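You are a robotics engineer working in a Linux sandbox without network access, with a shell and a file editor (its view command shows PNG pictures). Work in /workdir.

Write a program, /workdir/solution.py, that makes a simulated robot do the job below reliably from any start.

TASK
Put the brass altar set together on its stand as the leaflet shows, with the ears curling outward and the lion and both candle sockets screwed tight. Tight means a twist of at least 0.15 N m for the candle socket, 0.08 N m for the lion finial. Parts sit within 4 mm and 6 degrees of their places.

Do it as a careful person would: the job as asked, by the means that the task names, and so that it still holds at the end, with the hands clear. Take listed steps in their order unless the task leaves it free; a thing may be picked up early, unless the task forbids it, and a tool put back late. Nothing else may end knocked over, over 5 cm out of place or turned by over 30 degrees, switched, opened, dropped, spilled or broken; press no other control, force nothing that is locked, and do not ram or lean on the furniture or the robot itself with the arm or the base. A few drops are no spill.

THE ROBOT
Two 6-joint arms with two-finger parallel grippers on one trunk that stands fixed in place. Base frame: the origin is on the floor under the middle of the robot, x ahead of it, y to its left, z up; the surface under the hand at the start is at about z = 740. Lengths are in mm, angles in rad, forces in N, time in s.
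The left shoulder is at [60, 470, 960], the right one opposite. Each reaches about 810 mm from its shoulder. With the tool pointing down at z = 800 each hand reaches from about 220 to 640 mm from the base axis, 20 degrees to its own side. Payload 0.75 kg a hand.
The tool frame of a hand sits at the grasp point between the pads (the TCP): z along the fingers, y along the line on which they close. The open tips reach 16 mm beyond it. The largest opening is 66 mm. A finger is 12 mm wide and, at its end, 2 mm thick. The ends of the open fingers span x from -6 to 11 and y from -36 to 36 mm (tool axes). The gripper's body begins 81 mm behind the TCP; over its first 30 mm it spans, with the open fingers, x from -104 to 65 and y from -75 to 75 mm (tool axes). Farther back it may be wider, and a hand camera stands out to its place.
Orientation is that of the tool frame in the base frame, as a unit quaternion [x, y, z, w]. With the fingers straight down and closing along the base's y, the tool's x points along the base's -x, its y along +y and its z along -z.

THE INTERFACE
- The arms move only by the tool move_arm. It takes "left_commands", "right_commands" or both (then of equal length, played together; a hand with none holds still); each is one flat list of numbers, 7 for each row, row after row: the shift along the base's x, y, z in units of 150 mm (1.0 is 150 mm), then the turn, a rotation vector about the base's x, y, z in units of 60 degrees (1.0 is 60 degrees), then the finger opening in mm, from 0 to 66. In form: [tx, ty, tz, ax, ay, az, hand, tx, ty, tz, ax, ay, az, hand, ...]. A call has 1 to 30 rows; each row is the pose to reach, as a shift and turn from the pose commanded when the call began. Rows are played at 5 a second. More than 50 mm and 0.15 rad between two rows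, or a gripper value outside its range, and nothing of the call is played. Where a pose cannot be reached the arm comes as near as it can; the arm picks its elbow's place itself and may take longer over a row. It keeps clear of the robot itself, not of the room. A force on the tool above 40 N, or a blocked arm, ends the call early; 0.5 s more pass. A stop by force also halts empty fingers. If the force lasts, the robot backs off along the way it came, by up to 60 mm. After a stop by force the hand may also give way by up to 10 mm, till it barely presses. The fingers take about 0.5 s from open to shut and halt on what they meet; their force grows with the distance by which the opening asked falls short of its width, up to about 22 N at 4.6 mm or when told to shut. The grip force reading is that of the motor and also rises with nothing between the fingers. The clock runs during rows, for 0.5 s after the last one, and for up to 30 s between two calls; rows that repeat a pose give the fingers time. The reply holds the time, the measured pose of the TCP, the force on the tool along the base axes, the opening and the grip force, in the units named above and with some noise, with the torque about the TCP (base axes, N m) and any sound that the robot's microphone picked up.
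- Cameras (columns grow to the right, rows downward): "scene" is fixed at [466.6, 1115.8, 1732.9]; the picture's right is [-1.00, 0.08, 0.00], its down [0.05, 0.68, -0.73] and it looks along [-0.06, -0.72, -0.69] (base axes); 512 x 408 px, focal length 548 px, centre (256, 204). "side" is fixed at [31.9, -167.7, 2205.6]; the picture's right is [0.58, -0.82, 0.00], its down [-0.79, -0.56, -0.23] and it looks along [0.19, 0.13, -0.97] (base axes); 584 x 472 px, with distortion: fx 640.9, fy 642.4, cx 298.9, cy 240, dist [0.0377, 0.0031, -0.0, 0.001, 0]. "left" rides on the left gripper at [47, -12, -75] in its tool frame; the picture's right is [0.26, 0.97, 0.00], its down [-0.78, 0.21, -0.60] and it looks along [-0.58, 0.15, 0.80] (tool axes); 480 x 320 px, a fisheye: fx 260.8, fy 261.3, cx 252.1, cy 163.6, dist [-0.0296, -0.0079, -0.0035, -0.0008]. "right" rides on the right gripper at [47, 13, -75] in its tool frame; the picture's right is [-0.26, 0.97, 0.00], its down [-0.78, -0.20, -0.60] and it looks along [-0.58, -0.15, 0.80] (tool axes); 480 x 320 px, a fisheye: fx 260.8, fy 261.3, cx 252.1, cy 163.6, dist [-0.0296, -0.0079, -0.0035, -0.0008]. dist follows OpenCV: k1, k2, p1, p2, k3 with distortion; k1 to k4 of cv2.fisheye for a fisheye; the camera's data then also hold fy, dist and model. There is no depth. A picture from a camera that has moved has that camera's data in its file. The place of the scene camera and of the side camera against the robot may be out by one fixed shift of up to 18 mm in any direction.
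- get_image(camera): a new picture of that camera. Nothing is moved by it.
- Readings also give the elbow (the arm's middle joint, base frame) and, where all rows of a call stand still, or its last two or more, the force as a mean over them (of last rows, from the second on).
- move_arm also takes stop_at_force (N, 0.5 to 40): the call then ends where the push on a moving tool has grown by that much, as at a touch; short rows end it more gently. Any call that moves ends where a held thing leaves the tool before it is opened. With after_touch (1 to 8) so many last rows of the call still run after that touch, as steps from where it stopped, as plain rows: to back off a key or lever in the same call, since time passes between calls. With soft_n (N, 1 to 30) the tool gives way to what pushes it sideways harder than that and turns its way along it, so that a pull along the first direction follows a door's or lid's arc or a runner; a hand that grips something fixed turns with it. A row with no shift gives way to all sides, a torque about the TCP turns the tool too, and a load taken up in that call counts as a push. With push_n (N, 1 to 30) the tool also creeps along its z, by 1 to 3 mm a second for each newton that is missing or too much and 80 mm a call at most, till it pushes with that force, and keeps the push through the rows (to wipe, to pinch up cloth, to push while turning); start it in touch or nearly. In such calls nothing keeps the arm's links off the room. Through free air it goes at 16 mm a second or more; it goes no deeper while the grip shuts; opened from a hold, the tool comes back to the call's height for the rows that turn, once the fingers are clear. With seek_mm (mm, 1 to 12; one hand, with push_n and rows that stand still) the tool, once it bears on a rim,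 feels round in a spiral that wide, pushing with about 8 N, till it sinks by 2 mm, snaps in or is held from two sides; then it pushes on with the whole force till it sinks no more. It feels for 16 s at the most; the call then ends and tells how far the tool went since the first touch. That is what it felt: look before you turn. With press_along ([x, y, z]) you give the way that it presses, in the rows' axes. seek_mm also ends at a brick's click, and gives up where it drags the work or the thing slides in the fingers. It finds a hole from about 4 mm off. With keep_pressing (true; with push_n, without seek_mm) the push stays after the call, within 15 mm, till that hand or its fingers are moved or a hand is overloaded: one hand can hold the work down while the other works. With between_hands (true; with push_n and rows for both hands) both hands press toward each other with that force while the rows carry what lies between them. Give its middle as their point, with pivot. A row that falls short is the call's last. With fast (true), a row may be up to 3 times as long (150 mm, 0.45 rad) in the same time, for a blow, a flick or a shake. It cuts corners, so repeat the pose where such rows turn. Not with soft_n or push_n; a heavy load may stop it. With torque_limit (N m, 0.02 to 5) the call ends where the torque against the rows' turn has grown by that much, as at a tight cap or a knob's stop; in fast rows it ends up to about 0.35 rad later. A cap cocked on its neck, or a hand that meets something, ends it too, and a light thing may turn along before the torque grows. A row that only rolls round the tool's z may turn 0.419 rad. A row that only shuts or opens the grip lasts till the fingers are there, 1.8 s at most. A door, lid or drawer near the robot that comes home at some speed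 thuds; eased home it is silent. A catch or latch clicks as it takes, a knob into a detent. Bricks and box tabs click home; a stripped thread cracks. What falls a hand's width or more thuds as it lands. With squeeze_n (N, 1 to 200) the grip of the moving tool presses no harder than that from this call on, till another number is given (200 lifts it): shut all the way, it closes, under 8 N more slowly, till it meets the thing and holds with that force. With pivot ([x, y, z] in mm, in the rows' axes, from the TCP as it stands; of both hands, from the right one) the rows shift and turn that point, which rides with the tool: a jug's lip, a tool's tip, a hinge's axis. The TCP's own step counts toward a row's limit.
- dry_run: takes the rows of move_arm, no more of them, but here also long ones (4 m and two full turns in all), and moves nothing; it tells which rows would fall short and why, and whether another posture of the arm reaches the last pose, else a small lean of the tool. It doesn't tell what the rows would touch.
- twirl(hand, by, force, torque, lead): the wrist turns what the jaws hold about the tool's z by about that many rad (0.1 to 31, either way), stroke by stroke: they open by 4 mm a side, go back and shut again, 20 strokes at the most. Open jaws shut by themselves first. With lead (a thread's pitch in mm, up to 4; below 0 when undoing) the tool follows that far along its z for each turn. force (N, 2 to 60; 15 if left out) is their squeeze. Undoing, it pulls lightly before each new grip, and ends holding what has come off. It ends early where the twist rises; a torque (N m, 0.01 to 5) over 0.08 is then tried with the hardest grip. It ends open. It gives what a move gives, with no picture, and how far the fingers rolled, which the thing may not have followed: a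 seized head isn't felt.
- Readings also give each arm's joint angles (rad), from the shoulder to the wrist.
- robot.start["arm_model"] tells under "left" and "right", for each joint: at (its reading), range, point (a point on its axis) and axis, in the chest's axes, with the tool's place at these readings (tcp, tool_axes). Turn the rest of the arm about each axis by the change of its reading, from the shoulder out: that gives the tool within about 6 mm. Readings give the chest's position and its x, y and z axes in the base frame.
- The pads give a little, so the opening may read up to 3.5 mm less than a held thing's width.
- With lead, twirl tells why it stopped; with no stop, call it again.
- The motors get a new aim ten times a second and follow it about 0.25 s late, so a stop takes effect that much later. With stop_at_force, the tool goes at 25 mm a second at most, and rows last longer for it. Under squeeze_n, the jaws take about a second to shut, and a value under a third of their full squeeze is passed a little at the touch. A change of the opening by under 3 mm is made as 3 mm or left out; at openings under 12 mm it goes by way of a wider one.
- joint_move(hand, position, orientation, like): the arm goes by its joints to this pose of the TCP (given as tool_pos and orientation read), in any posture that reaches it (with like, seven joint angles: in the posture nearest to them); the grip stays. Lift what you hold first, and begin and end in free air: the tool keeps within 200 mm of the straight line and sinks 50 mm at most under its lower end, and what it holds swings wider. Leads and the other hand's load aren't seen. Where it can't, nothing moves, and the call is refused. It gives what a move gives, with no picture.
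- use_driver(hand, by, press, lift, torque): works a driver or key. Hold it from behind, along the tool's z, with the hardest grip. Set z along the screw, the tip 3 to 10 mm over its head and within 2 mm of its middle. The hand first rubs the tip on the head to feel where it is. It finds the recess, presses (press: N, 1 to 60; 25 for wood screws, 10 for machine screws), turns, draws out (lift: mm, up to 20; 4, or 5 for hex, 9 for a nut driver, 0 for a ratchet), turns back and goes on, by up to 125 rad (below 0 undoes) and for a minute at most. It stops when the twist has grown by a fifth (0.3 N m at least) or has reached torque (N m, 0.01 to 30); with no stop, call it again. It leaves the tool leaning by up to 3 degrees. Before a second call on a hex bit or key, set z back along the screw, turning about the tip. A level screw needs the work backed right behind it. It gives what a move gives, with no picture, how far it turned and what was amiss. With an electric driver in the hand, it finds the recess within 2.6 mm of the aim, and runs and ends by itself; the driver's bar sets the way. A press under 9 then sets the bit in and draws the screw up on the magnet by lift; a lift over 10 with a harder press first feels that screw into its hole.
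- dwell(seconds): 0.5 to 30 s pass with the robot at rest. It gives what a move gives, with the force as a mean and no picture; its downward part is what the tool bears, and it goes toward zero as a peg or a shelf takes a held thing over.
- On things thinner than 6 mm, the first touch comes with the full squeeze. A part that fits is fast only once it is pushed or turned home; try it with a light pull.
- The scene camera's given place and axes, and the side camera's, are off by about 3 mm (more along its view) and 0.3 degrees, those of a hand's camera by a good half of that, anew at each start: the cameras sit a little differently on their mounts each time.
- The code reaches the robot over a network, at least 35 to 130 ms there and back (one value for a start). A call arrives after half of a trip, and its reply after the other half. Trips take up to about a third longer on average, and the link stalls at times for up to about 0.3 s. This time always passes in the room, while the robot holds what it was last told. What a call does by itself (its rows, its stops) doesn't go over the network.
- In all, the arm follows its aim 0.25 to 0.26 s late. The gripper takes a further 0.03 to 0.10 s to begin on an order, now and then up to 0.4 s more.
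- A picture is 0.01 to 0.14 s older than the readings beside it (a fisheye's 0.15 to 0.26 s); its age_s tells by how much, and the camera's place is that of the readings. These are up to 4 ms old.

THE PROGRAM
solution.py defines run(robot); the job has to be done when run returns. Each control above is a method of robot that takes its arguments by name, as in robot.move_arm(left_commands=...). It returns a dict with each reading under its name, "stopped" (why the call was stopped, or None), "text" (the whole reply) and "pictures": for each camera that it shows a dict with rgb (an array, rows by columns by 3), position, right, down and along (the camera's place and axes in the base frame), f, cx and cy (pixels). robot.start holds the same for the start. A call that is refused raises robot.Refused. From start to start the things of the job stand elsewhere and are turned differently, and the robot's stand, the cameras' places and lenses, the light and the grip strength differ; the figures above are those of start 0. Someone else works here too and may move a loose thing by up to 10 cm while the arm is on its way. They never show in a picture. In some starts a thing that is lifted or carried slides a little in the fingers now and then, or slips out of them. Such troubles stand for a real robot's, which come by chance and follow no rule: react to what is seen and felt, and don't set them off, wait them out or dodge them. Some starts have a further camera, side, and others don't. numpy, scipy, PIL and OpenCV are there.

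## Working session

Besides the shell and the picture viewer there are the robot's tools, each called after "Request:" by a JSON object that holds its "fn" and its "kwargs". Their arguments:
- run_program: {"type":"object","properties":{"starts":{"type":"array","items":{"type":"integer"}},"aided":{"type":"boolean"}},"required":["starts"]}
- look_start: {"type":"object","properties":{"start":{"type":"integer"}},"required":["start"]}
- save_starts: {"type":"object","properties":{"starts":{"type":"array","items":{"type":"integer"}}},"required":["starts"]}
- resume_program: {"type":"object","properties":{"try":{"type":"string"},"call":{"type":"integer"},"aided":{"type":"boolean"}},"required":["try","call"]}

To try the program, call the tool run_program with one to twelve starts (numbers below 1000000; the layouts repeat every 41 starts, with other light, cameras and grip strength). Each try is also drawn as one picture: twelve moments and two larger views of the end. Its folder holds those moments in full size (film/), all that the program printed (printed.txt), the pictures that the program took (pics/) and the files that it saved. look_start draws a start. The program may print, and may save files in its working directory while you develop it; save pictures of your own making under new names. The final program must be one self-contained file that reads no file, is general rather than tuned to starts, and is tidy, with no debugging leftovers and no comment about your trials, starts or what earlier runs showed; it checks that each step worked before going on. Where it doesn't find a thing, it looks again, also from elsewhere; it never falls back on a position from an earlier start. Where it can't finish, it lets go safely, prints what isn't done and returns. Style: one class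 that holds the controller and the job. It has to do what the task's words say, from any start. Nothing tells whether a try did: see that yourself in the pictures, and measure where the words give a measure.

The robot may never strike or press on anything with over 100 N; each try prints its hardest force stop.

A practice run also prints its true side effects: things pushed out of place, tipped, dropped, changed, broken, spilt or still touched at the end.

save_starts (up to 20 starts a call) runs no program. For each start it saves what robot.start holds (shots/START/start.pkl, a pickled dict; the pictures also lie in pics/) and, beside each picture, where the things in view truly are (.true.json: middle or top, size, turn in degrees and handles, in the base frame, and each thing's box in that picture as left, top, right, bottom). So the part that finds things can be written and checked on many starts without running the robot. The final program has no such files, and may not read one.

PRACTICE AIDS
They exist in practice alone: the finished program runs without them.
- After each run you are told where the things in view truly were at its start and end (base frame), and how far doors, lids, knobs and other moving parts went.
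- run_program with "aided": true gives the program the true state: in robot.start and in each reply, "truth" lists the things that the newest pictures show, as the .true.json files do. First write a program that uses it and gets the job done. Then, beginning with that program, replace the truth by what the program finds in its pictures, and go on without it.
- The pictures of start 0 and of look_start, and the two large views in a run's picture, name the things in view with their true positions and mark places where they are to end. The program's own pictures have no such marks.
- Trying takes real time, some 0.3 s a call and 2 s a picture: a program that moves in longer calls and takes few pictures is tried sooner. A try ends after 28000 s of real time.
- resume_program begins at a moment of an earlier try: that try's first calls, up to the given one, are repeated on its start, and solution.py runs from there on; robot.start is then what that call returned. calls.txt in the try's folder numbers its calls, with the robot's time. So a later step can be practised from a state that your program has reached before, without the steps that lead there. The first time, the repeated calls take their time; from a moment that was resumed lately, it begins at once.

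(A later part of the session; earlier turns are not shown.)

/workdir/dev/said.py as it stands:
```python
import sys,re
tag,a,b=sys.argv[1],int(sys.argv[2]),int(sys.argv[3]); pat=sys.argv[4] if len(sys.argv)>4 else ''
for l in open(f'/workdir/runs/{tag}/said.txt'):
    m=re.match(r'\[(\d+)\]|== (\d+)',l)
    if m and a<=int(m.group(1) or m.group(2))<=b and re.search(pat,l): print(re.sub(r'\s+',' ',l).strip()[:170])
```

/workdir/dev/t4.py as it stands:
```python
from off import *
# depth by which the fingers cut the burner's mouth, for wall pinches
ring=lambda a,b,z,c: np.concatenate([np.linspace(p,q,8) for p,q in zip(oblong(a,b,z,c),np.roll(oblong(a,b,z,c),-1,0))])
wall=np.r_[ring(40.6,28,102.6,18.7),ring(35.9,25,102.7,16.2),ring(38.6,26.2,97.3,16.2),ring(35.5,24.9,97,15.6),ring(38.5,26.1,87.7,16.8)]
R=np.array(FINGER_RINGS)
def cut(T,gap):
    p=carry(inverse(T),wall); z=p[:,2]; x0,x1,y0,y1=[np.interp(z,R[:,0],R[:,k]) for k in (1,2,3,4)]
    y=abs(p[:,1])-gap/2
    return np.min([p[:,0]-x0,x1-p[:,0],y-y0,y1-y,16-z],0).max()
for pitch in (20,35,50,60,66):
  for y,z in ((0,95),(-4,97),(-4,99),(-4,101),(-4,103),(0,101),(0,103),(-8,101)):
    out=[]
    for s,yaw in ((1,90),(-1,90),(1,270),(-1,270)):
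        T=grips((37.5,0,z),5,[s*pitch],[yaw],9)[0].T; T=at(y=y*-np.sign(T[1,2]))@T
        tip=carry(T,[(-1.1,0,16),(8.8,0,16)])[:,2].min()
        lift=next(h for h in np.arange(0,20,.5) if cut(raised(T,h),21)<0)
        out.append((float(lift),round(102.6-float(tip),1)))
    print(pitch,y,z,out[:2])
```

```bash
cd /workdir; sed -n 275,347p src/g_work.py; cat dev/wrap.py; cat dev/off.py
```

```text
            if miss < seat.play * (1 + 0.1 * attempt) and tilt < (1.3 + 0.2 * attempt) * DEG:
                break

    def lower(self, arm, seat, height, speed):
        """Aims the held thing at a height over its seat, and returns the height that it is seen at."""
        thing = arm.held
        self.line(arm, self.over(seat, thing, height), speed=speed, learn=False)
        self.jog(seat)
        self.look(arm, thing, SLIDE)
        self.say("lowered", "off", self.offset(thing, seat), "lean", round(lean_of(self.where(thing)) / DEG, 1), "press", arm.press, "F", arm.force, "proof", round(thing.proof, 2))  # dev
        return self.offset(thing, seat)[2]

    def place(self, arm, seat):
        """Sets the held thing into its seat, or down on the table."""
        thing, lines, depth = arm.held, [], seat.rise - seat.rest
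        holds = [self.grip_on(thing)]
        costs = self.seat_costs(arm, thing, seat, holds) + self.sway(arm, thing, seat, holds, self.where(thing))
        seat.turn = self.turns_at(seat, thing)[costs[0].argmin()]
        self.park(self.other(arm))
        self.travel(arm, self.joints(arm, self.over(seat, thing, seat.rise + 20)))
        for _ in range(4):
            arm.way_out = [(max(25, seat.rise + 15), 0)]
            self.align(arm, seat, lines)
            height = self.lower(arm, seat, seat.rise - min(9, depth + 3), 3.0)
            if not seat.base or height < seat.rise - min(3, depth / 2):
                self.park(self.other(arm))
                if depth < 7 or seat.snug or any(self.lower(arm, seat, -push, 8.0) < push / 2 + 3 for push in (3, 8)):
                    return self.release(arm, seat)
            self.line(arm, self.over(seat, thing, seat.rise + 8), speed=6.0, learn=False)
        arm.way_out, arm.misses = [(20, 0)], arm.misses + 1
        raise RuntimeError(f"the {thing.kind} doesn't go in")

    def press_home(self, arm, seat):
        """Presses the held thing straight down into a snug seat, harder whenever it sticks."""
        height, arm.press = self.offset(arm.held, seat)[2], 4.0
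        for _ in range(10):
            if height < 1.5 or arm.press > 25:
                break
            before, height = height, self.lower(arm, seat, max(height - 4, -2), 3.0)
            arm.press += 4.0 * (height > before - 2.5)
        arm.press = 0.0
        self.play(arm, arm.q[None], learn=False)
        if height > seat.rise - 3:
            raise RuntimeError(f"the {arm.held.kind} doesn't go in")

    def release(self, arm, seat):
        """Leaves the held thing in the seat that it has entered, and checks that it sits."""
        thing = arm.held
        if seat.snug:
            self.press_home(arm, seat)
        self.let_go(arm, seat)
        arm.way_out = [(35, 35)]
        self.leave(arm)
        self.look(arm, thing, spread(6, 6))
        self.say("left", "off", twist_of(inverse(self.goal(seat) @ seat.turn) @ self.where(thing)) / spread(1, 1), "proof", round(thing.proof, 2))  # dev
        arm.way_out = [(seat.rise - 30, 0)] * (seat.rise > 30)
        self.leave(arm)
        if seat.base:
            seat.done = self.sits(seat, arm) and not thing.form.thread
        elif thing.proof < 0.3:
            self.lose(thing)

    def put_aside(self, arm):
        """Lets go of a thing just over a free spot of the table, in the lowest attitude that the hand can manage."""
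        thing, count = arm.held, 3000
        spots = self.rng.choice(self.spare_places(thing, 40)[:, :3, 3], count)
        poses = pose(spots, Rotation.from_quat(self.rng.normal(size=(count, 4))).as_rotvec())
        poses = raised(poses, TABLE_Z + 4 - carry(poses, thing.form.balls[:, :3])[..., 2].min(1))
        costs = self.grip_costs(arm, thing, poses[None], [self.grip_on(thing)], 15, keep=400)[0, 0]
        if costs.min() == np.inf:
            raise RuntimeError(f"there is no place for the {thing.kind}")
        self.place(arm, spot_at(poses[np.argmin(costs + 0.1 * carry(poses, thing.form.mesh.middle)[:, 2])]))
        self.lose(thing)
import pickle, time, os, sys, traceback, copy
np.set_printoptions(precision=2, suppress=True, linewidth=200)
RESUME, SAID, BEGUN, WALL, DROPS, NOSCREW = None, sys.stdout, time.time(), 7000, (), False


def pack(reply):
    r = dict(reply)
    r['pictures'] = {c: {**p, 'rgb': cv2.imencode('.png', np.asarray(p['rgb']))[1]} for c, p in reply.get('pictures', {}).items()}
    return r


class Logged:
    def __init__(s, robot):
        s.robot, s.start, s.Refused, s.count, s.wall = robot, robot.start, robot.Refused, 0, 0.0
        s.f = open('log.pkl', 'wb'); s.truth = {}; s.clock = 0; s.old = {}
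        s.put('start', {}, robot.start)

    def put(s, name, k, r):
        pickle.dump(('call', s.count, name, k, pack(r)), s.f); s.f.flush()
        s.clock = r.get('clock', s.clock)
        if r.get('truth'): s.truth = r['truth']

    def __getattr__(s, name):
        def call(**k):
            t = time.time(); s.count += 1
            if s.count in s.old:
                assert s.old[s.count][0] == name, (s.count, name)
                r = dict(s.old[s.count][2]); r['pictures'] = {c: {**p, 'rgb': cv2.imdecode(p['rgb'], 1)} for c, p in r['pictures'].items()}
                s.put(name, k, r)
                return r
            r = getattr(s.robot, name)(**k); s.wall += time.time() - t
            s.put(name, k, r)
            return r
        return call


class Dev(AltarJob):
    def state(s):
        d = {k: v for k, v in vars(s).items() if k not in ('robot',)}
        forms = [t.form for t in s.things]
        for t in s.things: t.form = None
        b = pickle.dumps(d)
        for t, f in zip(s.things, forms): t.form = f
        return b

    def restore(s, b):
        vars(s).update(pickle.loads(b))
        for t in s.things: t.form = KINDS[t.kind]
        s.stand, s.rack = s.things[:2]
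        for a in s.arms: vars(a).setdefault('misses', 0); vars(a).setdefault('first_gap', a.gap)
        for seat, new in zip(s.seats, seats_on(s.stand)):
            for k, v in vars(new).items(): vars(seat).setdefault(k, v)
            seat.T = new.T

    def mark(s, tag, *more):
        import zlib
        print(f'== {s.robot.count} t={s.robot.clock:.0f} cpu={time.process_time():.0f} {tag}', file=SAID, flush=True)
        if time.time() - BEGUN > WALL and tag != 'end': raise TimeoutError
        open(f'state_{s.robot.count}.z', 'wb').write(zlib.compress(s.state(), 1))

    def say(s, *a):
        if s.robot.count + 1 in getattr(s.robot, 'old', ()): return
        print(f'[{s.robot.count}]', *a, file=SAID, flush=True)

    def screw(s, seat):
        if NOSCREW: seat.done = True
        else: super().screw(seat)

    def travel(s, arm, q, opening=None):
        t, dropped = arm.held, vars(s).setdefault('dropped', set())
        if t and t.kind in DROPS and t.kind not in dropped and arm.hold.width != 52:
            dropped.add(t.kind)
            far = np.random.default_rng(s.robot.count).choice([0, 0, 30, 50, 80])
            stops = np.array([arm.q, *s.route(arm, q, 0)[1]])
            way = np.concatenate([np.linspace(a, b, 60) for a, b in zip(stops, stops[1:])])
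            k = np.argmax(length(s.tool(arm, way)[:, :3, 3] - s.tool(arm)[:3, 3]) >= far)
            if far and k: s.swing(arm, [way[k // 2], way[k]], 24.0)
            s.say('DROP', t.kind, far, s.where(t)[:3, 3], 'lean', round(lean_of(s.where(t)) / DEG))
            s.fingers(arm, min(arm.gap + 10, 66))
            s.robot.dwell(seconds=0.5)
            s.fingers(arm, 0)
            s.say('STILL HELD', arm.gap)
            raise RuntimeError('still held')
        super().travel(arm, q, opening)

    def picture(s, arm):
        cam = super().picture(arm); cam.call = s.robot.count
        return cam

    def absorb(s, cam, *a, **k):
        before = [(None if t.lost else inverse(s.pose_camera(cam).T) @ s.where(t)) for t in s.things]
        out = super().absorb(cam, *a, **k)
        if hasattr(s.robot, 'f'):
            pickle.dump(('seen', getattr(cam, 'call', 0), cam.arm.hand, cam.T, [T for _, T in cam.bodies[:4]],
                         [(t.kind, b, inverse(cam.T) @ s.where(t), t.fit, t.holder is not None) for t, b in zip(s.things, before) if not t.lost]), s.robot.f)
        return out


def run(robot):
    global SAID, BEGUN
    t0, SAID = time.time(), open('said.txt', 'w')
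    BEGUN = t0
    robot = Logged(robot)
    if RESUME:
        import zlib
        job = Dev.__new__(Dev); job.robot = robot; robot.count = RESUME[1]
        if len(RESUME) > 2:
            with open(f'/workdir/runs/{RESUME[2]}/log.pkl', 'rb') as f:
                while RESUME[3] not in robot.old:
                    r = pickle.load(f)
                    if r[0] == 'call': robot.old[r[1]] = r[2:]
        job.restore(zlib.decompress(open(f'/workdir/runs/{RESUME[0]}/state_{RESUME[1]}.z', 'rb').read()))
    else:
        job = Dev(robot)
    try:
        job.work()
    except Exception:
        print(traceback.format_exc()[-500:])
    job.mark('end')
    print(f'wall {time.time() - t0:.0f} in calls {robot.wall:.0f}')
import sys; sys.path[:0]=['/workdir/build','/workdir/dev']
from prog import *
from util import save, grid, truth, start
import glob, zlib
exec(open('/workdir/dev/wrap.py').read().split('def run(')[0])
NAMES={'altar stand':'stand','candlestick foot':'foot','brass baluster':'baluster','wax catcher':'catcher','brass sleeve':'sleeve','altar candle':'candle','brass incense burner':'burner','burner ear':'ear','burner lid':'lid','candle socket':'socket','lion finial':'lion'}
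def folder(tag): return sorted(glob.glob(f'/workdir/runs/{tag}*'),key=len)[0] if not os.path.isdir(f'/workdir/runs/{tag}') else f'/workdir/runs/{tag}'
def log(tag):
    calls={}; seen={}
    with open(folder(tag)+'/log.pkl','rb') as f:
        while True:
            try: r=pickle.load(f)
            except Exception: break
            if r[0]=='call': calls[r[1]]=r[2:]
            else: seen[r[1]]=r[2:]
    return calls,seen
def unpack(r):
    r=dict(r); r['pictures']={c:{**p,'rgb':cv2.imdecode(p['rgb'],1)} for c,p in r['pictures'].items()}; return r
class Replay:
    Refused=RuntimeError
    def __init__(s,calls,count=0): s.calls=calls; s.count=count; s.start=unpack(calls[min(calls)][2]); s.clock=0
    def __getattr__(s,name):
        if name in('f','old'): raise AttributeError
        def call(**k):
            s.count+=1; assert s.calls[s.count][0]==name,(s.count,name); return unpack(s.calls[s.count][2])
        return call
class Off(Dev):
    def mark(s,*a): pass
def state(tag,n):
    job=Off.__new__(Off); job.restore(zlib.decompress(open(f'{folder(tag)}/state_{n}.z','rb').read())); job.robot=Replay(log(tag)[0],n); return job
def surveyed(tag):
    job=Off(Replay(log(tag)[0])); return job,job.survey()
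def compare(job,tr):
    st=job.things[0]; ts=[t for t in tr if t['name']=='altar stand'][0]
    d=np.array(ts['centre'])[:2]-st.T[:2,3]; out=f'shift {d.round(1)} dyaw {wrap(ts["yaw"]-yaw_of(st.T)/DEG,180):.2f} '
    for t in job.things[1:]:
        if t.lost: out+=f' {t.kind}:LOST'; continue
        c=[x for x in tr if NAMES[x['name']]==t.kind]
        if not c: continue
        V=t.form.mesh.V; mid=carry(job.where(t),(V.min(0)+V.max(0))/2)
        e=min((np.array(x['centre'])[:2]-mid[:2]-d for x in c),key=length)
        out+=f' {t.kind[:3]}:{length(e):.1f}'
    return out
def overlay(p,bodies,s=2,colors=None):
    cam=read_camera(p); im=cv2.resize(np.array(p['rgb']),None,fx=s,fy=s,interpolation=cv2.INTER_CUBIC)
    e=visible_edges(cam,bodies,range(len(bodies)),2.5)
    if e is not None:
        for (u,v),b in zip(e.uv,e.body):
            cv2.circle(im,(int((u+.5)*s*4),int((v+.5)*s*4)),2 if s<3 else 4,(0,255,0) if bodies[b][0] in FINGERS[:0] or any(bodies[b][0] is f for f in FINGERS) else (255,0,255),-1,shift=2)
    return im
def shot(L,n,s=2,before=False,plain=False):
    calls,seen=L; p=list(unpack(calls[n][2])['pictures'].values())[0]
    if plain or n not in seen: im=cv2.resize(np.array(p['rgb']),None,fx=s,fy=s,interpolation=cv2.INTER_CUBIC)
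    else:
        hand,T,F,th=seen[n]
        im=overlay(p,list(zip(FINGERS*2,F))+[(KINDS[k].mesh,b if before else a) for k,b,a,fit,held in th if b is not None or not before],s)
    cv2.putText(im,str(n),(5,18),0,.6,(255,255,0),2); return im
def topview(job,s=4):
    h=(job.room<1).sum(2)*8; im=np.zeros(h.shape+(3,),np.uint8); im[...,1]=np.clip(job.bare,0,60)*1.5+30*(job.bare>0); im[...,0]=np.clip(h*0.7+60*(h>0),0,255)
    im=cv2.resize(im,None,fx=s,fy=s,interpolation=cv2.INTER_NEAREST)
    for t in job.things:
        if t.lost: continue
        P=carry(job.where(t),t.form.mesh.V); uv=((P[:,:2]-GRID[0,0])/8+.5)[:,::-1]*s
        cv2.polylines(im,[cv2.convexHull(uv.astype(np.int32))],True,(255,255,0),1)
    return np.ascontiguousarray(im[::-1,::-1])
PAL=np.array([(0,0,0),(255,220,0),(120,60,20),(255,0,0),(255,170,140),(60,60,60),(0,160,160),(0,0,255)])
def classes(cam): return np.clip(np.tensordot(cam.stuff/255,PAL,(0,0)),0,255).astype(np.uint8)
import re
def notes(r): return [l[:220] for l in r['text'].split('\n') if not re.match(r'(left|right)(_| joints allow)|clock|chest',l)]
def qof(r,h): return np.array(r[h+'_joint angles'])[JOINTS]*SENSE[h]
```

```bash
cd /workdir/dev; export OMP_NUM_THREADS=1; python said.py 030_start42 0 200 | cut -c1-190 | head -70; python said.py 030_start75 0 2000 'tight|screw|SETBACK|released|lion' | cut -c1-200 | head -60
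```

```text
== 38 t=65 cpu=41 burner
[38] leg foot right cost 6.6 pitch 68.0 width 6 slide
[40] near foot 0.58 0.77 moved [ 0.04 0.01 0. -0.19 0.83 0. ]
[42] at 0.62 off [-0.13 -0.22 -0.24 -0.81 -0.75 0.44]
[45] gap 5.3 of 6 moved [-0.38 1.06 -0.46]
[46] slid [-0.06 0.18 0.31 -1.65 -0.06 -0.38] F [ 7.96 2.97 -0.51] gap 5.3
[50] dragged 0.66 [ 0.09 0.02 0.19 -2.44 0.59 0.01]
== 50 t=120 cpu=46 burner
[50] leg burner left cost 14.58 pitch 60.0 width 5 slide
[53] near burner 0.7 0.51 moved [ 0.01 -0.01 0.01 -0.46 0.11 0.02]
[55] SETBACK the left hand was stopped short
== 56 t=140 cpu=48 burner
[56] leg burner left cost 11.45 pitch 60.0 width 5 slide
[59] near burner 0.74 0.76 moved [ 0.01 0.01 -0.04 0.22 0.18 0. ]
[61] SETBACK the left hand was stopped short
== 62 t=157 cpu=50 burner
[62] leg burner left cost 13.87 pitch 60.0 width 5 slide
[64] near burner 0.73 0.76 moved [ 0.01 0. 0.05 0.61 -0.73 0. ]
[66] SETBACK the left hand was stopped short
== 67 t=168 cpu=52 burner
[67] leg burner left cost 13.73 pitch 60.0 width 5 slide
[70] shifted burner 0.18 0.57 [ 0. 0. 0.82 5.54 -5.19 0. ]
[70] near burner 0.57 0.49 moved [-0. -0. 0.82 3.58 -6.65 -0. ]
[71] SETBACK the left hand was stopped short
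== 71 t=179 cpu=54 burner
[71] SETBACK no hand can bring the burner to its place
== 71 t=179 cpu=56 burner
[71] SETBACK no hand can bring the burner to its place
== 71 t=179 cpu=57 burner
[71] SETBACK no hand can bring the burner to its place
== 71 t=179 cpu=59 burner
[71] SETBACK no hand can bring the burner to its place
== 71 t=179 cpu=61 burner
[71] SETBACK no hand can bring the burner to its place
== 71 t=179 cpu=63 burner
[71] SETBACK no hand can bring the burner to its place
== 71 t=179 cpu=64 burner
[71] SETBACK no hand can bring the burner to its place
== 71 t=179 cpu=66 burner
[71] SETBACK no hand can bring the burner to its place
== 71 t=179 cpu=68 burner
[71] SETBACK no hand can bring the burner to its place
== 71 t=179 cpu=70 burner
[71] SETBACK no hand can bring the burner to its place
== 71 t=179 cpu=71 burner
[71] SETBACK no hand can bring the burner to its place
== 71 t=179 cpu=73 burner
[71] SETBACK no hand can bring the burner to its place
== 72 t=205 cpu=75 end
[170] SETBACK the right hand was stopped short
== 220 t=442 cpu=80 lion
[220] leg lion right cost 2.36 pitch 60.0 width 27.6
[223] near lion 0.74 0.8 moved [-0.03 -0. -0.1 0.27 -0.05 -0.42]
== 231 t=461 cpu=82 lion
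[231] leg lion right cost 4.68 pitch 60.0 width 27.6 relay
== 243 t=486 cpu=87 lion
[243] leg lion left cost 1.66 pitch 60.0 width 27.6
[246] near lion 0.62 0.74 moved [ 0.06 0.1 -0.24 -0.71 -0.14 -0.3 ]
== 251 t=505 cpu=88 lion
[251] leg lion left cost 5.22 pitch 60.0 width 27.6 relay
== 263 t=530 cpu=94 lion
[263] leg lion left cost 1.65 pitch 60.0 width 27.6
[265] near lion 0.65 0.77 moved [-0.06 0.16 -0.27 0.04 -0.1 -0.18]
== 288 t=579 cpu=99 lion
[288] screw right pitch 45.0 span 110
[292] near lion 0.47 0.67 moved [ 0.24 -0.04 0.64 -0.55 -0.59 -0.98]
[458] shifted lion 0.24 0.48 [-0. -0. 28.11 0.35 0.33 -0.3 ]
[497] shifted lion 0.15 0.41 [ -0. -0. -26.99 -0.66 -0.29 0.16]
[621] tight total 2225 off [-0.4 -1.27 -0.45] yaw 97 left 5.8
== 621 t=1197 cpu=110 lion
[621] screw right pitch 35.0 span 90
[623] near lion 0.54 0.69 moved [ 0.08 -0. 0.05 -0. -0.01 0.05]
[641] tight total 2265 off [-0.41 -0.74 -0.23] yaw 97 left 6.8
== 641 t=1224 cpu=112 lion
[641] screw right pitch 35.0 span 90
[643] near lion 0.5 0.68 moved [ 0.02 -0.05 -0.11 -0.04 -0.02 0.03]
[661] tight total 2305 off [-0.39 -0.75 -0.46] yaw 97 left 7.0
== 661 t=1250 cpu=113 lion
[661] screw right pitch 35.0 span 90
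[663] near lion 0.53 0.77 moved [ 0.04 -0.02 -0.22 0.03 -0.04 0.08]
[680] tight total 2345 off [-0.37 -0.44 -0.68] yaw 97 left 6.6
== 680 t=1275 cpu=114 lion
[680] screw right pitch 25.0 span 45
[682] near lion 0.36 0.56 moved [-0.01 0.1 0.24 0.16 0.03 0.01]
[696] tight total 2385 off [-0.24 -0.07 -0.74] yaw 97 left 4.1
== 696 t=1296 cpu=116 lion
[696] screw right pitch 25.0 span 45
[698] near lion 0.42 0.58 moved [ 0.01 0.1 -0.25 0.03 -0.02 0.16]
[716] tight total 2425 off [-0.16 0. -0.68] yaw 97 left 0.3
[835] SETBACK the fingers missed the catcher
[869] SETBACK the catcher is no longer where it was
[977] screw left pitch 25.0 span 130
[1163] tight total 1733 off [ 0.58 -0.85 -0.16] yaw 14 left -9.4
[1187] screw right pitch 25.0 span 145
[1336] tight total 1588 off [0.55 0.01 0.57] yaw -31 left 8.0
```

```bash
cd /workdir/dev; export OMP_NUM_THREADS=1; python t4.py; cat plan2.py; cat why.py; cat lion_turn.py; cat endchk.py
```

```text
20 0 95 [(0.0, 16.3), (0.0, 15.4)]
20 -4 97 [(0.0, 14.3), (0.0, 13.4)]
20 -4 99 [(0.0, 12.3), (0.0, 11.4)]
20 -4 101 [(0.0, 10.3), (0.0, 9.4)]
20 -4 103 [(0.0, 8.3), (0.0, 7.4)]
20 0 101 [(0.0, 10.3), (0.0, 9.4)]
20 0 103 [(0.0, 8.3), (0.0, 7.4)]
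20 -8 101 [(0.0, 10.3), (0.0, 9.4)]
35 0 95 [(0.0, 16.9), (0.0, 15.4)]
35 -4 97 [(0.0, 14.9), (0.0, 13.4)]
35 -4 99 [(0.0, 12.9), (0.0, 11.4)]
35 -4 101 [(0.0, 10.9), (0.0, 9.4)]
35 -4 103 [(0.0, 8.9), (0.0, 7.4)]
35 0 101 [(0.0, 10.9), (0.0, 9.4)]
35 0 103 [(0.0, 8.9), (0.0, 7.4)]
35 -8 101 [(0.0, 10.9), (0.0, 9.4)]
50 0 95 [(3.5, 16.9), (5.0, 14.9)]
50 -4 97 [(0.0, 14.9), (1.5, 12.9)]
50 -4 99 [(0.0, 12.9), (0.0, 10.9)]
50 -4 101 [(0.0, 10.9), (0.0, 8.9)]
50 -4 103 [(0.0, 8.9), (0.0, 6.9)]
50 0 101 [(0.0, 10.9), (0.0, 8.9)]
50 0 103 [(0.0, 8.9), (0.0, 6.9)]
50 -8 101 [(0.0, 10.9), (0.0, 8.9)]
60 0 95 [(7.5, 16.6), (9.0, 14.2)]
60 -4 97 [(4.5, 14.6), (6.5, 12.2)]
60 -4 99 [(2.5, 12.6), (4.5, 10.2)]
60 -4 101 [(0.5, 10.6), (2.5, 8.2)]
60 -4 103 [(0.0, 8.6), (0.5, 6.2)]
60 0 101 [(1.5, 10.6), (3.0, 8.2)]
60 0 103 [(0.0, 8.6), (1.0, 6.2)]
60 -8 101 [(0.0, 10.6), (1.5, 8.2)]
66 0 95 [(10.5, 16.2), (12.0, 13.7)]
66 -4 97 [(7.5, 14.2), (9.5, 11.7)]
66 -4 99 [(5.5, 12.2), (7.5, 9.7)]
66 -4 101 [(3.5, 10.2), (5.5, 7.7)]
66 -4 103 [(1.5, 8.2), (3.5, 5.7)]
66 0 101 [(4.5, 10.2), (6.0, 7.7)]
66 0 103 [(2.5, 8.2), (4.0, 5.7)]
66 -8 101 [(2.5, 10.2), (5.0, 7.7)]
"""Plans all steps on real surveys (no motion)."""
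from off import *
def surveyed_job(n):
    job=Off.__new__(Off); job.restore(zlib.decompress(pickle.load(open(f'/workdir/snap/sv_{n}.pkl','rb')))); job.robot=Rec(count=0,clock=0)
    job.seats=seats_on(job.things[0])
    for a in job.arms: a.q=REST*MIRROR[a.hand]; a.misses=0
    return job
STOP=os.environ.get('STOP')
def carried(job,t,leg):
    arm=leg.arm; costs,places=job.pick_costs(arm,t,t.form.holds); k=next(k for k,o in enumerate(t.form.holds) if o is leg.hold)
    P=places[costs[k].argmin()]@leg.hold.T; q0,T0=arm.q,t.T
    arm.q=job.joints(arm,raised(P,35)); t.T=inverse(P)@t.T; t.holder=arm; arm.held=t; arm.hold=leg.hold; g=arm.gap; arm.gap=leg.hold.width
    seat=leg.seat; c=job.seat_costs(arm,t,seat,[job.grip_on(t)])[0]
    if hasattr(job,'sway'): c=c+job.sway(arm,t,seat,[job.grip_on(t)],job.where(t))[0]
    seat.turn=job.turns_at(seat,t)[c.argmin()]; q=job.joints(arm,job.over(seat,t,seat.rise+20))
    lean=lambda stops: max(lean_of(job.tool(arm,np.linspace(a,b,20))@t.T).max() for a,b in zip(stops,stops[1:]))/DEG
    spare,stops=job.route(arm,q,0)
    out=f' <{t.kind[:3]} p{lean_of(leg.hold.T@DOWN)/DEG:.0f} dw{(q-arm.q)[[3,5]].sum()/DEG:.0f} st{lean([arm.q,q]):.0f} ln{lean([arm.q,*stops]):.0f} sp{spare:.0f}>'
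    arm.q,t.T,t.holder,arm.held,arm.gap=q0,T0,None,None,g
    return out
def simulate(job,limit=2.5):
    out=''; tries=0; slow=0
    while not all(s.done for s in job.seats):
        t0=time.process_time()
        kind=next(s.kind for s in job.seats if not s.done); seats=[s for s in job.seats if s.kind==kind and not s.done]
        held=next((a.held for a in job.arms if a.held),None)
        early=job.hemmed_in() if kind in('burner','foot') and not held and tries<4 else None
        t,leg=early or job.next_leg(seats); h=leg.hold if hasattr(leg,'hold') else None
        slow=max(slow,time.process_time()-t0)
        if leg.cost==np.inf: out+=f' {t.kind}:NONE'; tries=9
        else:
            pitch=lean_of(h.T@DOWN)/DEG*np.sign(-h.T[2,0]+1e-9); tag='E'+'>'*hasattr(leg,'slide') if early else '~' if hasattr(leg,'swap') else '>' if hasattr(leg,'slide') else '*' if leg.seat.base is None else ''
            if tag=='*' and lean_of(leg.seat.T)>0.2: tag='*L'
            if tag=='>': tag+=f'{length(leg.slide[1][:3,3]-t.T[:3,3]):.0f}'
            if leg.cost>limit or tag: out+=f' {t.kind[:3]}{tag}:{leg.arm.hand[0]}{pitch:.0f}/w{h.width:.0f}={leg.cost:.1f}'
        if t.form.kg>HEAVY and hasattr(leg,'seat') and leg.cost<np.inf: out+=carried(job,t,leg)
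        if STOP and kind==STOP: break
        tries+=1
        for a in job.arms: a.held=None
        if hasattr(leg,'swap') and tries<5:
            o=job.other(leg.arm); o.held,o.hold,t.holder,t.T=t,leg.swap[1],o,inverse(leg.swap[1].T); continue
        if hasattr(leg,'slide') and tries<5:
            t.T=leg.slide[1]; continue
        seat=leg.seat if tries<5 else seats[0]
        t.T,t.holder=job.goal(seat),None
        if seat.base is not None:
            t.seat,seat.thing,seat.done=seat,t,True; tries=0
            if t.form.thread:
                try:
                    arm,h,y=job.best_stroke(seat); span=(y[0]-y[-1])/DEG
                    if span<200: out+=f' [{kind[:3]} {arm.hand[0]}{lean_of(h.T@DOWN)/DEG:.0f}:{span:.0f}]'
                except RuntimeError: out+=f' [{kind} NONE]'
    return out+f' (slowest {slow:.0f}s)'
if __name__=='__main__':
  for n in map(int,sys.argv[1:]):
    t=time.time(); print(n,simulate(surveyed_job(n)),f'{time.time()-t:.0f}s',flush=True)
from plan2 import *
def pitch(h): return int(round(lean_of(h.T@DOWN)/DEG*np.sign(-h.T[2,0]+1e-9)))
def upto(job,kind,k=0):
    """Puts everything before the k-th seat of a kind in place."""
    stop=[s for s in job.seats if s.kind==kind][k]
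    for seat in job.seats:
        if seat is stop: break
        t=min((t for t in job.all_of(seat.kind) if not t.seat),key=lambda t:length(t.T[:3,3]-job.goal(seat)[:3,3]))
        t.T,t.seat,seat.thing,seat.done=job.goal(seat),seat,t,True
def detail(job,arm,thing,P,hold,bases,rise):
    out=[]
    for st in [(0,0),(rise+20,0),(35,35)]:
        T=raised(P,*st)[None]; q=job.joints(arm,T)[0]
        fixed,others=job.fixed_solids(arm,True),job.solids([thing,*bases]); below=[e for b in bases for e in placed(b.form.solids,b.T)]
        f=finger_balls(opening_for(hold.width)); links=job.links(arm,q[None])
        out.append(f'q{(q/DEG).round().astype(int)} s{job.strain(arm,T,thing.form.kg*(st==(0,0)))[0]:.1f} g{job.free_space(T,GRIPPER_BALLS,fixed+others+below)[0]:.0f} f{job.free_space(T,f,others+fixed[1:])[0]:.0f} b{clearance(T,f,below+fixed[:1])[0]:.0f} l{min(job.free_space(links[l],b,fixed+others+below)[0] for l,b in LINK_BALLS):.0f}')
    return ' | '.join(out)
def why(job,thing,seat,n=3):
    print(thing.kind,thing.T[:3,3],'yaw',round(yaw_of(thing.T)/DEG),'seat',job.goal(seat)[:3,3])
    H=thing.form.holds
    for arm in job.arms:
        pc,places=job.pick_costs(arm,thing); sc=job.seat_costs(arm,thing,seat,H)
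        print(' ',arm.hand,'pick',[(pitch(H[i]),H[i].width,round(pc[i].min(),1)) for i in np.argsort(pc.min(1))[:5] if pc[i].min()<99],'seat',[(pitch(H[i]),H[i].width,round(sc[i].min(),1)) for i in np.argsort(sc.min(1))[:5] if sc[i].min()<99])
        for name,c,pl,bases,rise in (('pick',pc,places,[job.rack]*(thing.kind in('ear','candle')),15),('seat',sc,job.goal(seat)@job.turns_at(seat,thing),job.bases_of(seat),seat.rise)):
            if c.min()>5:
                P=pl[None]@np.array([h.T for h in H])[:,None]; s=np.max([job.strain(arm,raised(P,*st)) for st in [(0,0),(rise+20,0),(35,35)]],0)
                fs=np.min([job.free_space(raised(P,*st),GRIPPER_BALLS,job.fixed_solids(arm,True)+job.solids([thing])) for st in [(0,0),(35,35)]],0)
                sc_=np.where(np.isfinite(s),s,1e3)+np.maximum(10-fs,0)
                for i in np.argsort(sc_.ravel())[:n]:
                    h,k=np.unravel_index(i,s.shape)
                    if sc_[h,k]<1e3: print('     ',name,pitch(H[h]),H[h].width,detail(job,arm,thing,P[h,k],H[h],bases,rise))
if __name__=='__main__':
    job=surveyed_job(int(sys.argv[1])); kind=sys.argv[2]; k=int(sys.argv[3]) if len(sys.argv)>3 else 0
    upto(job,kind,k)
    for t in job.all_of(kind):
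        if not t.seat:
            for seat in job.seats:
                if seat.kind==kind and not seat.done: why(job,t,seat,2)
"""Lion: angle by vision against the angle of the tool."""
import re,sys,glob,numpy as np
for f in sorted(sum([glob.glob(f'/workdir/runs/{t}*/said.txt') for t in sys.argv[1:]],[])):
    lines=open(f).read().splitlines(); on=False; rows=[]; pitch=None; out=[]
    for l in lines:
        if l.startswith('=='): on=l.endswith('lion')
        if not on: continue
        m=re.search(r'screw \w+ pitch (\S+)',l)
        if m: pitch=m[1]
        m=re.search(r'left off \[(.*?)\]',l)
        if m: left=[float(x) for x in m[1].split()]; rows=[]
        m=re.search(r'stroke off \[(.*?)\] yaw (\S+) total (\S+)',l)
        if m: rows.append((float(m[3]),float(m[2]),float(m[1].split()[2]),0))
        m=re.search(r'tight total (\S+) off \[(.*?)\] yaw (\S+)',l)
        if m: rows.append((float(m[1]),float(m[3]),float(m[2].split()[2]),1))
    if len(rows)<3: continue
    r=np.array(rows); d=np.diff(r[:,0]); v=d+(-np.diff(r[:,1])-d+180)%360-180
    seen=r[0,0]+np.r_[0,np.cumsum(v)]
    print(f.split('/')[-2].ljust(12),'pitch',pitch,'left yaw %.0f z %.1f'%(left[2],left[5]),'tool %d seen %d'%(r[-1,0],seen[-1]),'yaw0 %d end %d'%((r[0,1]+r[0,0]+180)%360-180,r[-1,1]),'z0 %.1f zend %.1f'%(r[0,2]+r[0,0]/360,r[-1,2]),'last',np.c_[d,v][-4:].astype(int).tolist())
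from off import *
for tag in sys.argv[1:]:
    calls,_=log(tag); last={}
    tr=[calls[n][2]['truth'] for n in sorted(calls) if calls[n][2].get('truth')]
    for t in tr[-60:]:
        for x in t:
            if x['name'] in('altar stand','brass incense burner','burner lid'): last[x['name']]=x
    if len(last)<3: print(tag,'?',list(last)); continue
    s,b,l=[last[k] for k in('altar stand','brass incense burner','burner lid')]
    print(tag,'burner-stand %.1f lid-burner %.1f lid-stand %.1f'%(wrap(b['yaw']-s['yaw'],180),wrap(l['yaw']-b['yaw'],180),wrap(l['yaw']-s['yaw'],180)),(np.array(b['centre'])-s['centre'])[:2],(np.array(l['centre'])-b['centre'])[:2])
```

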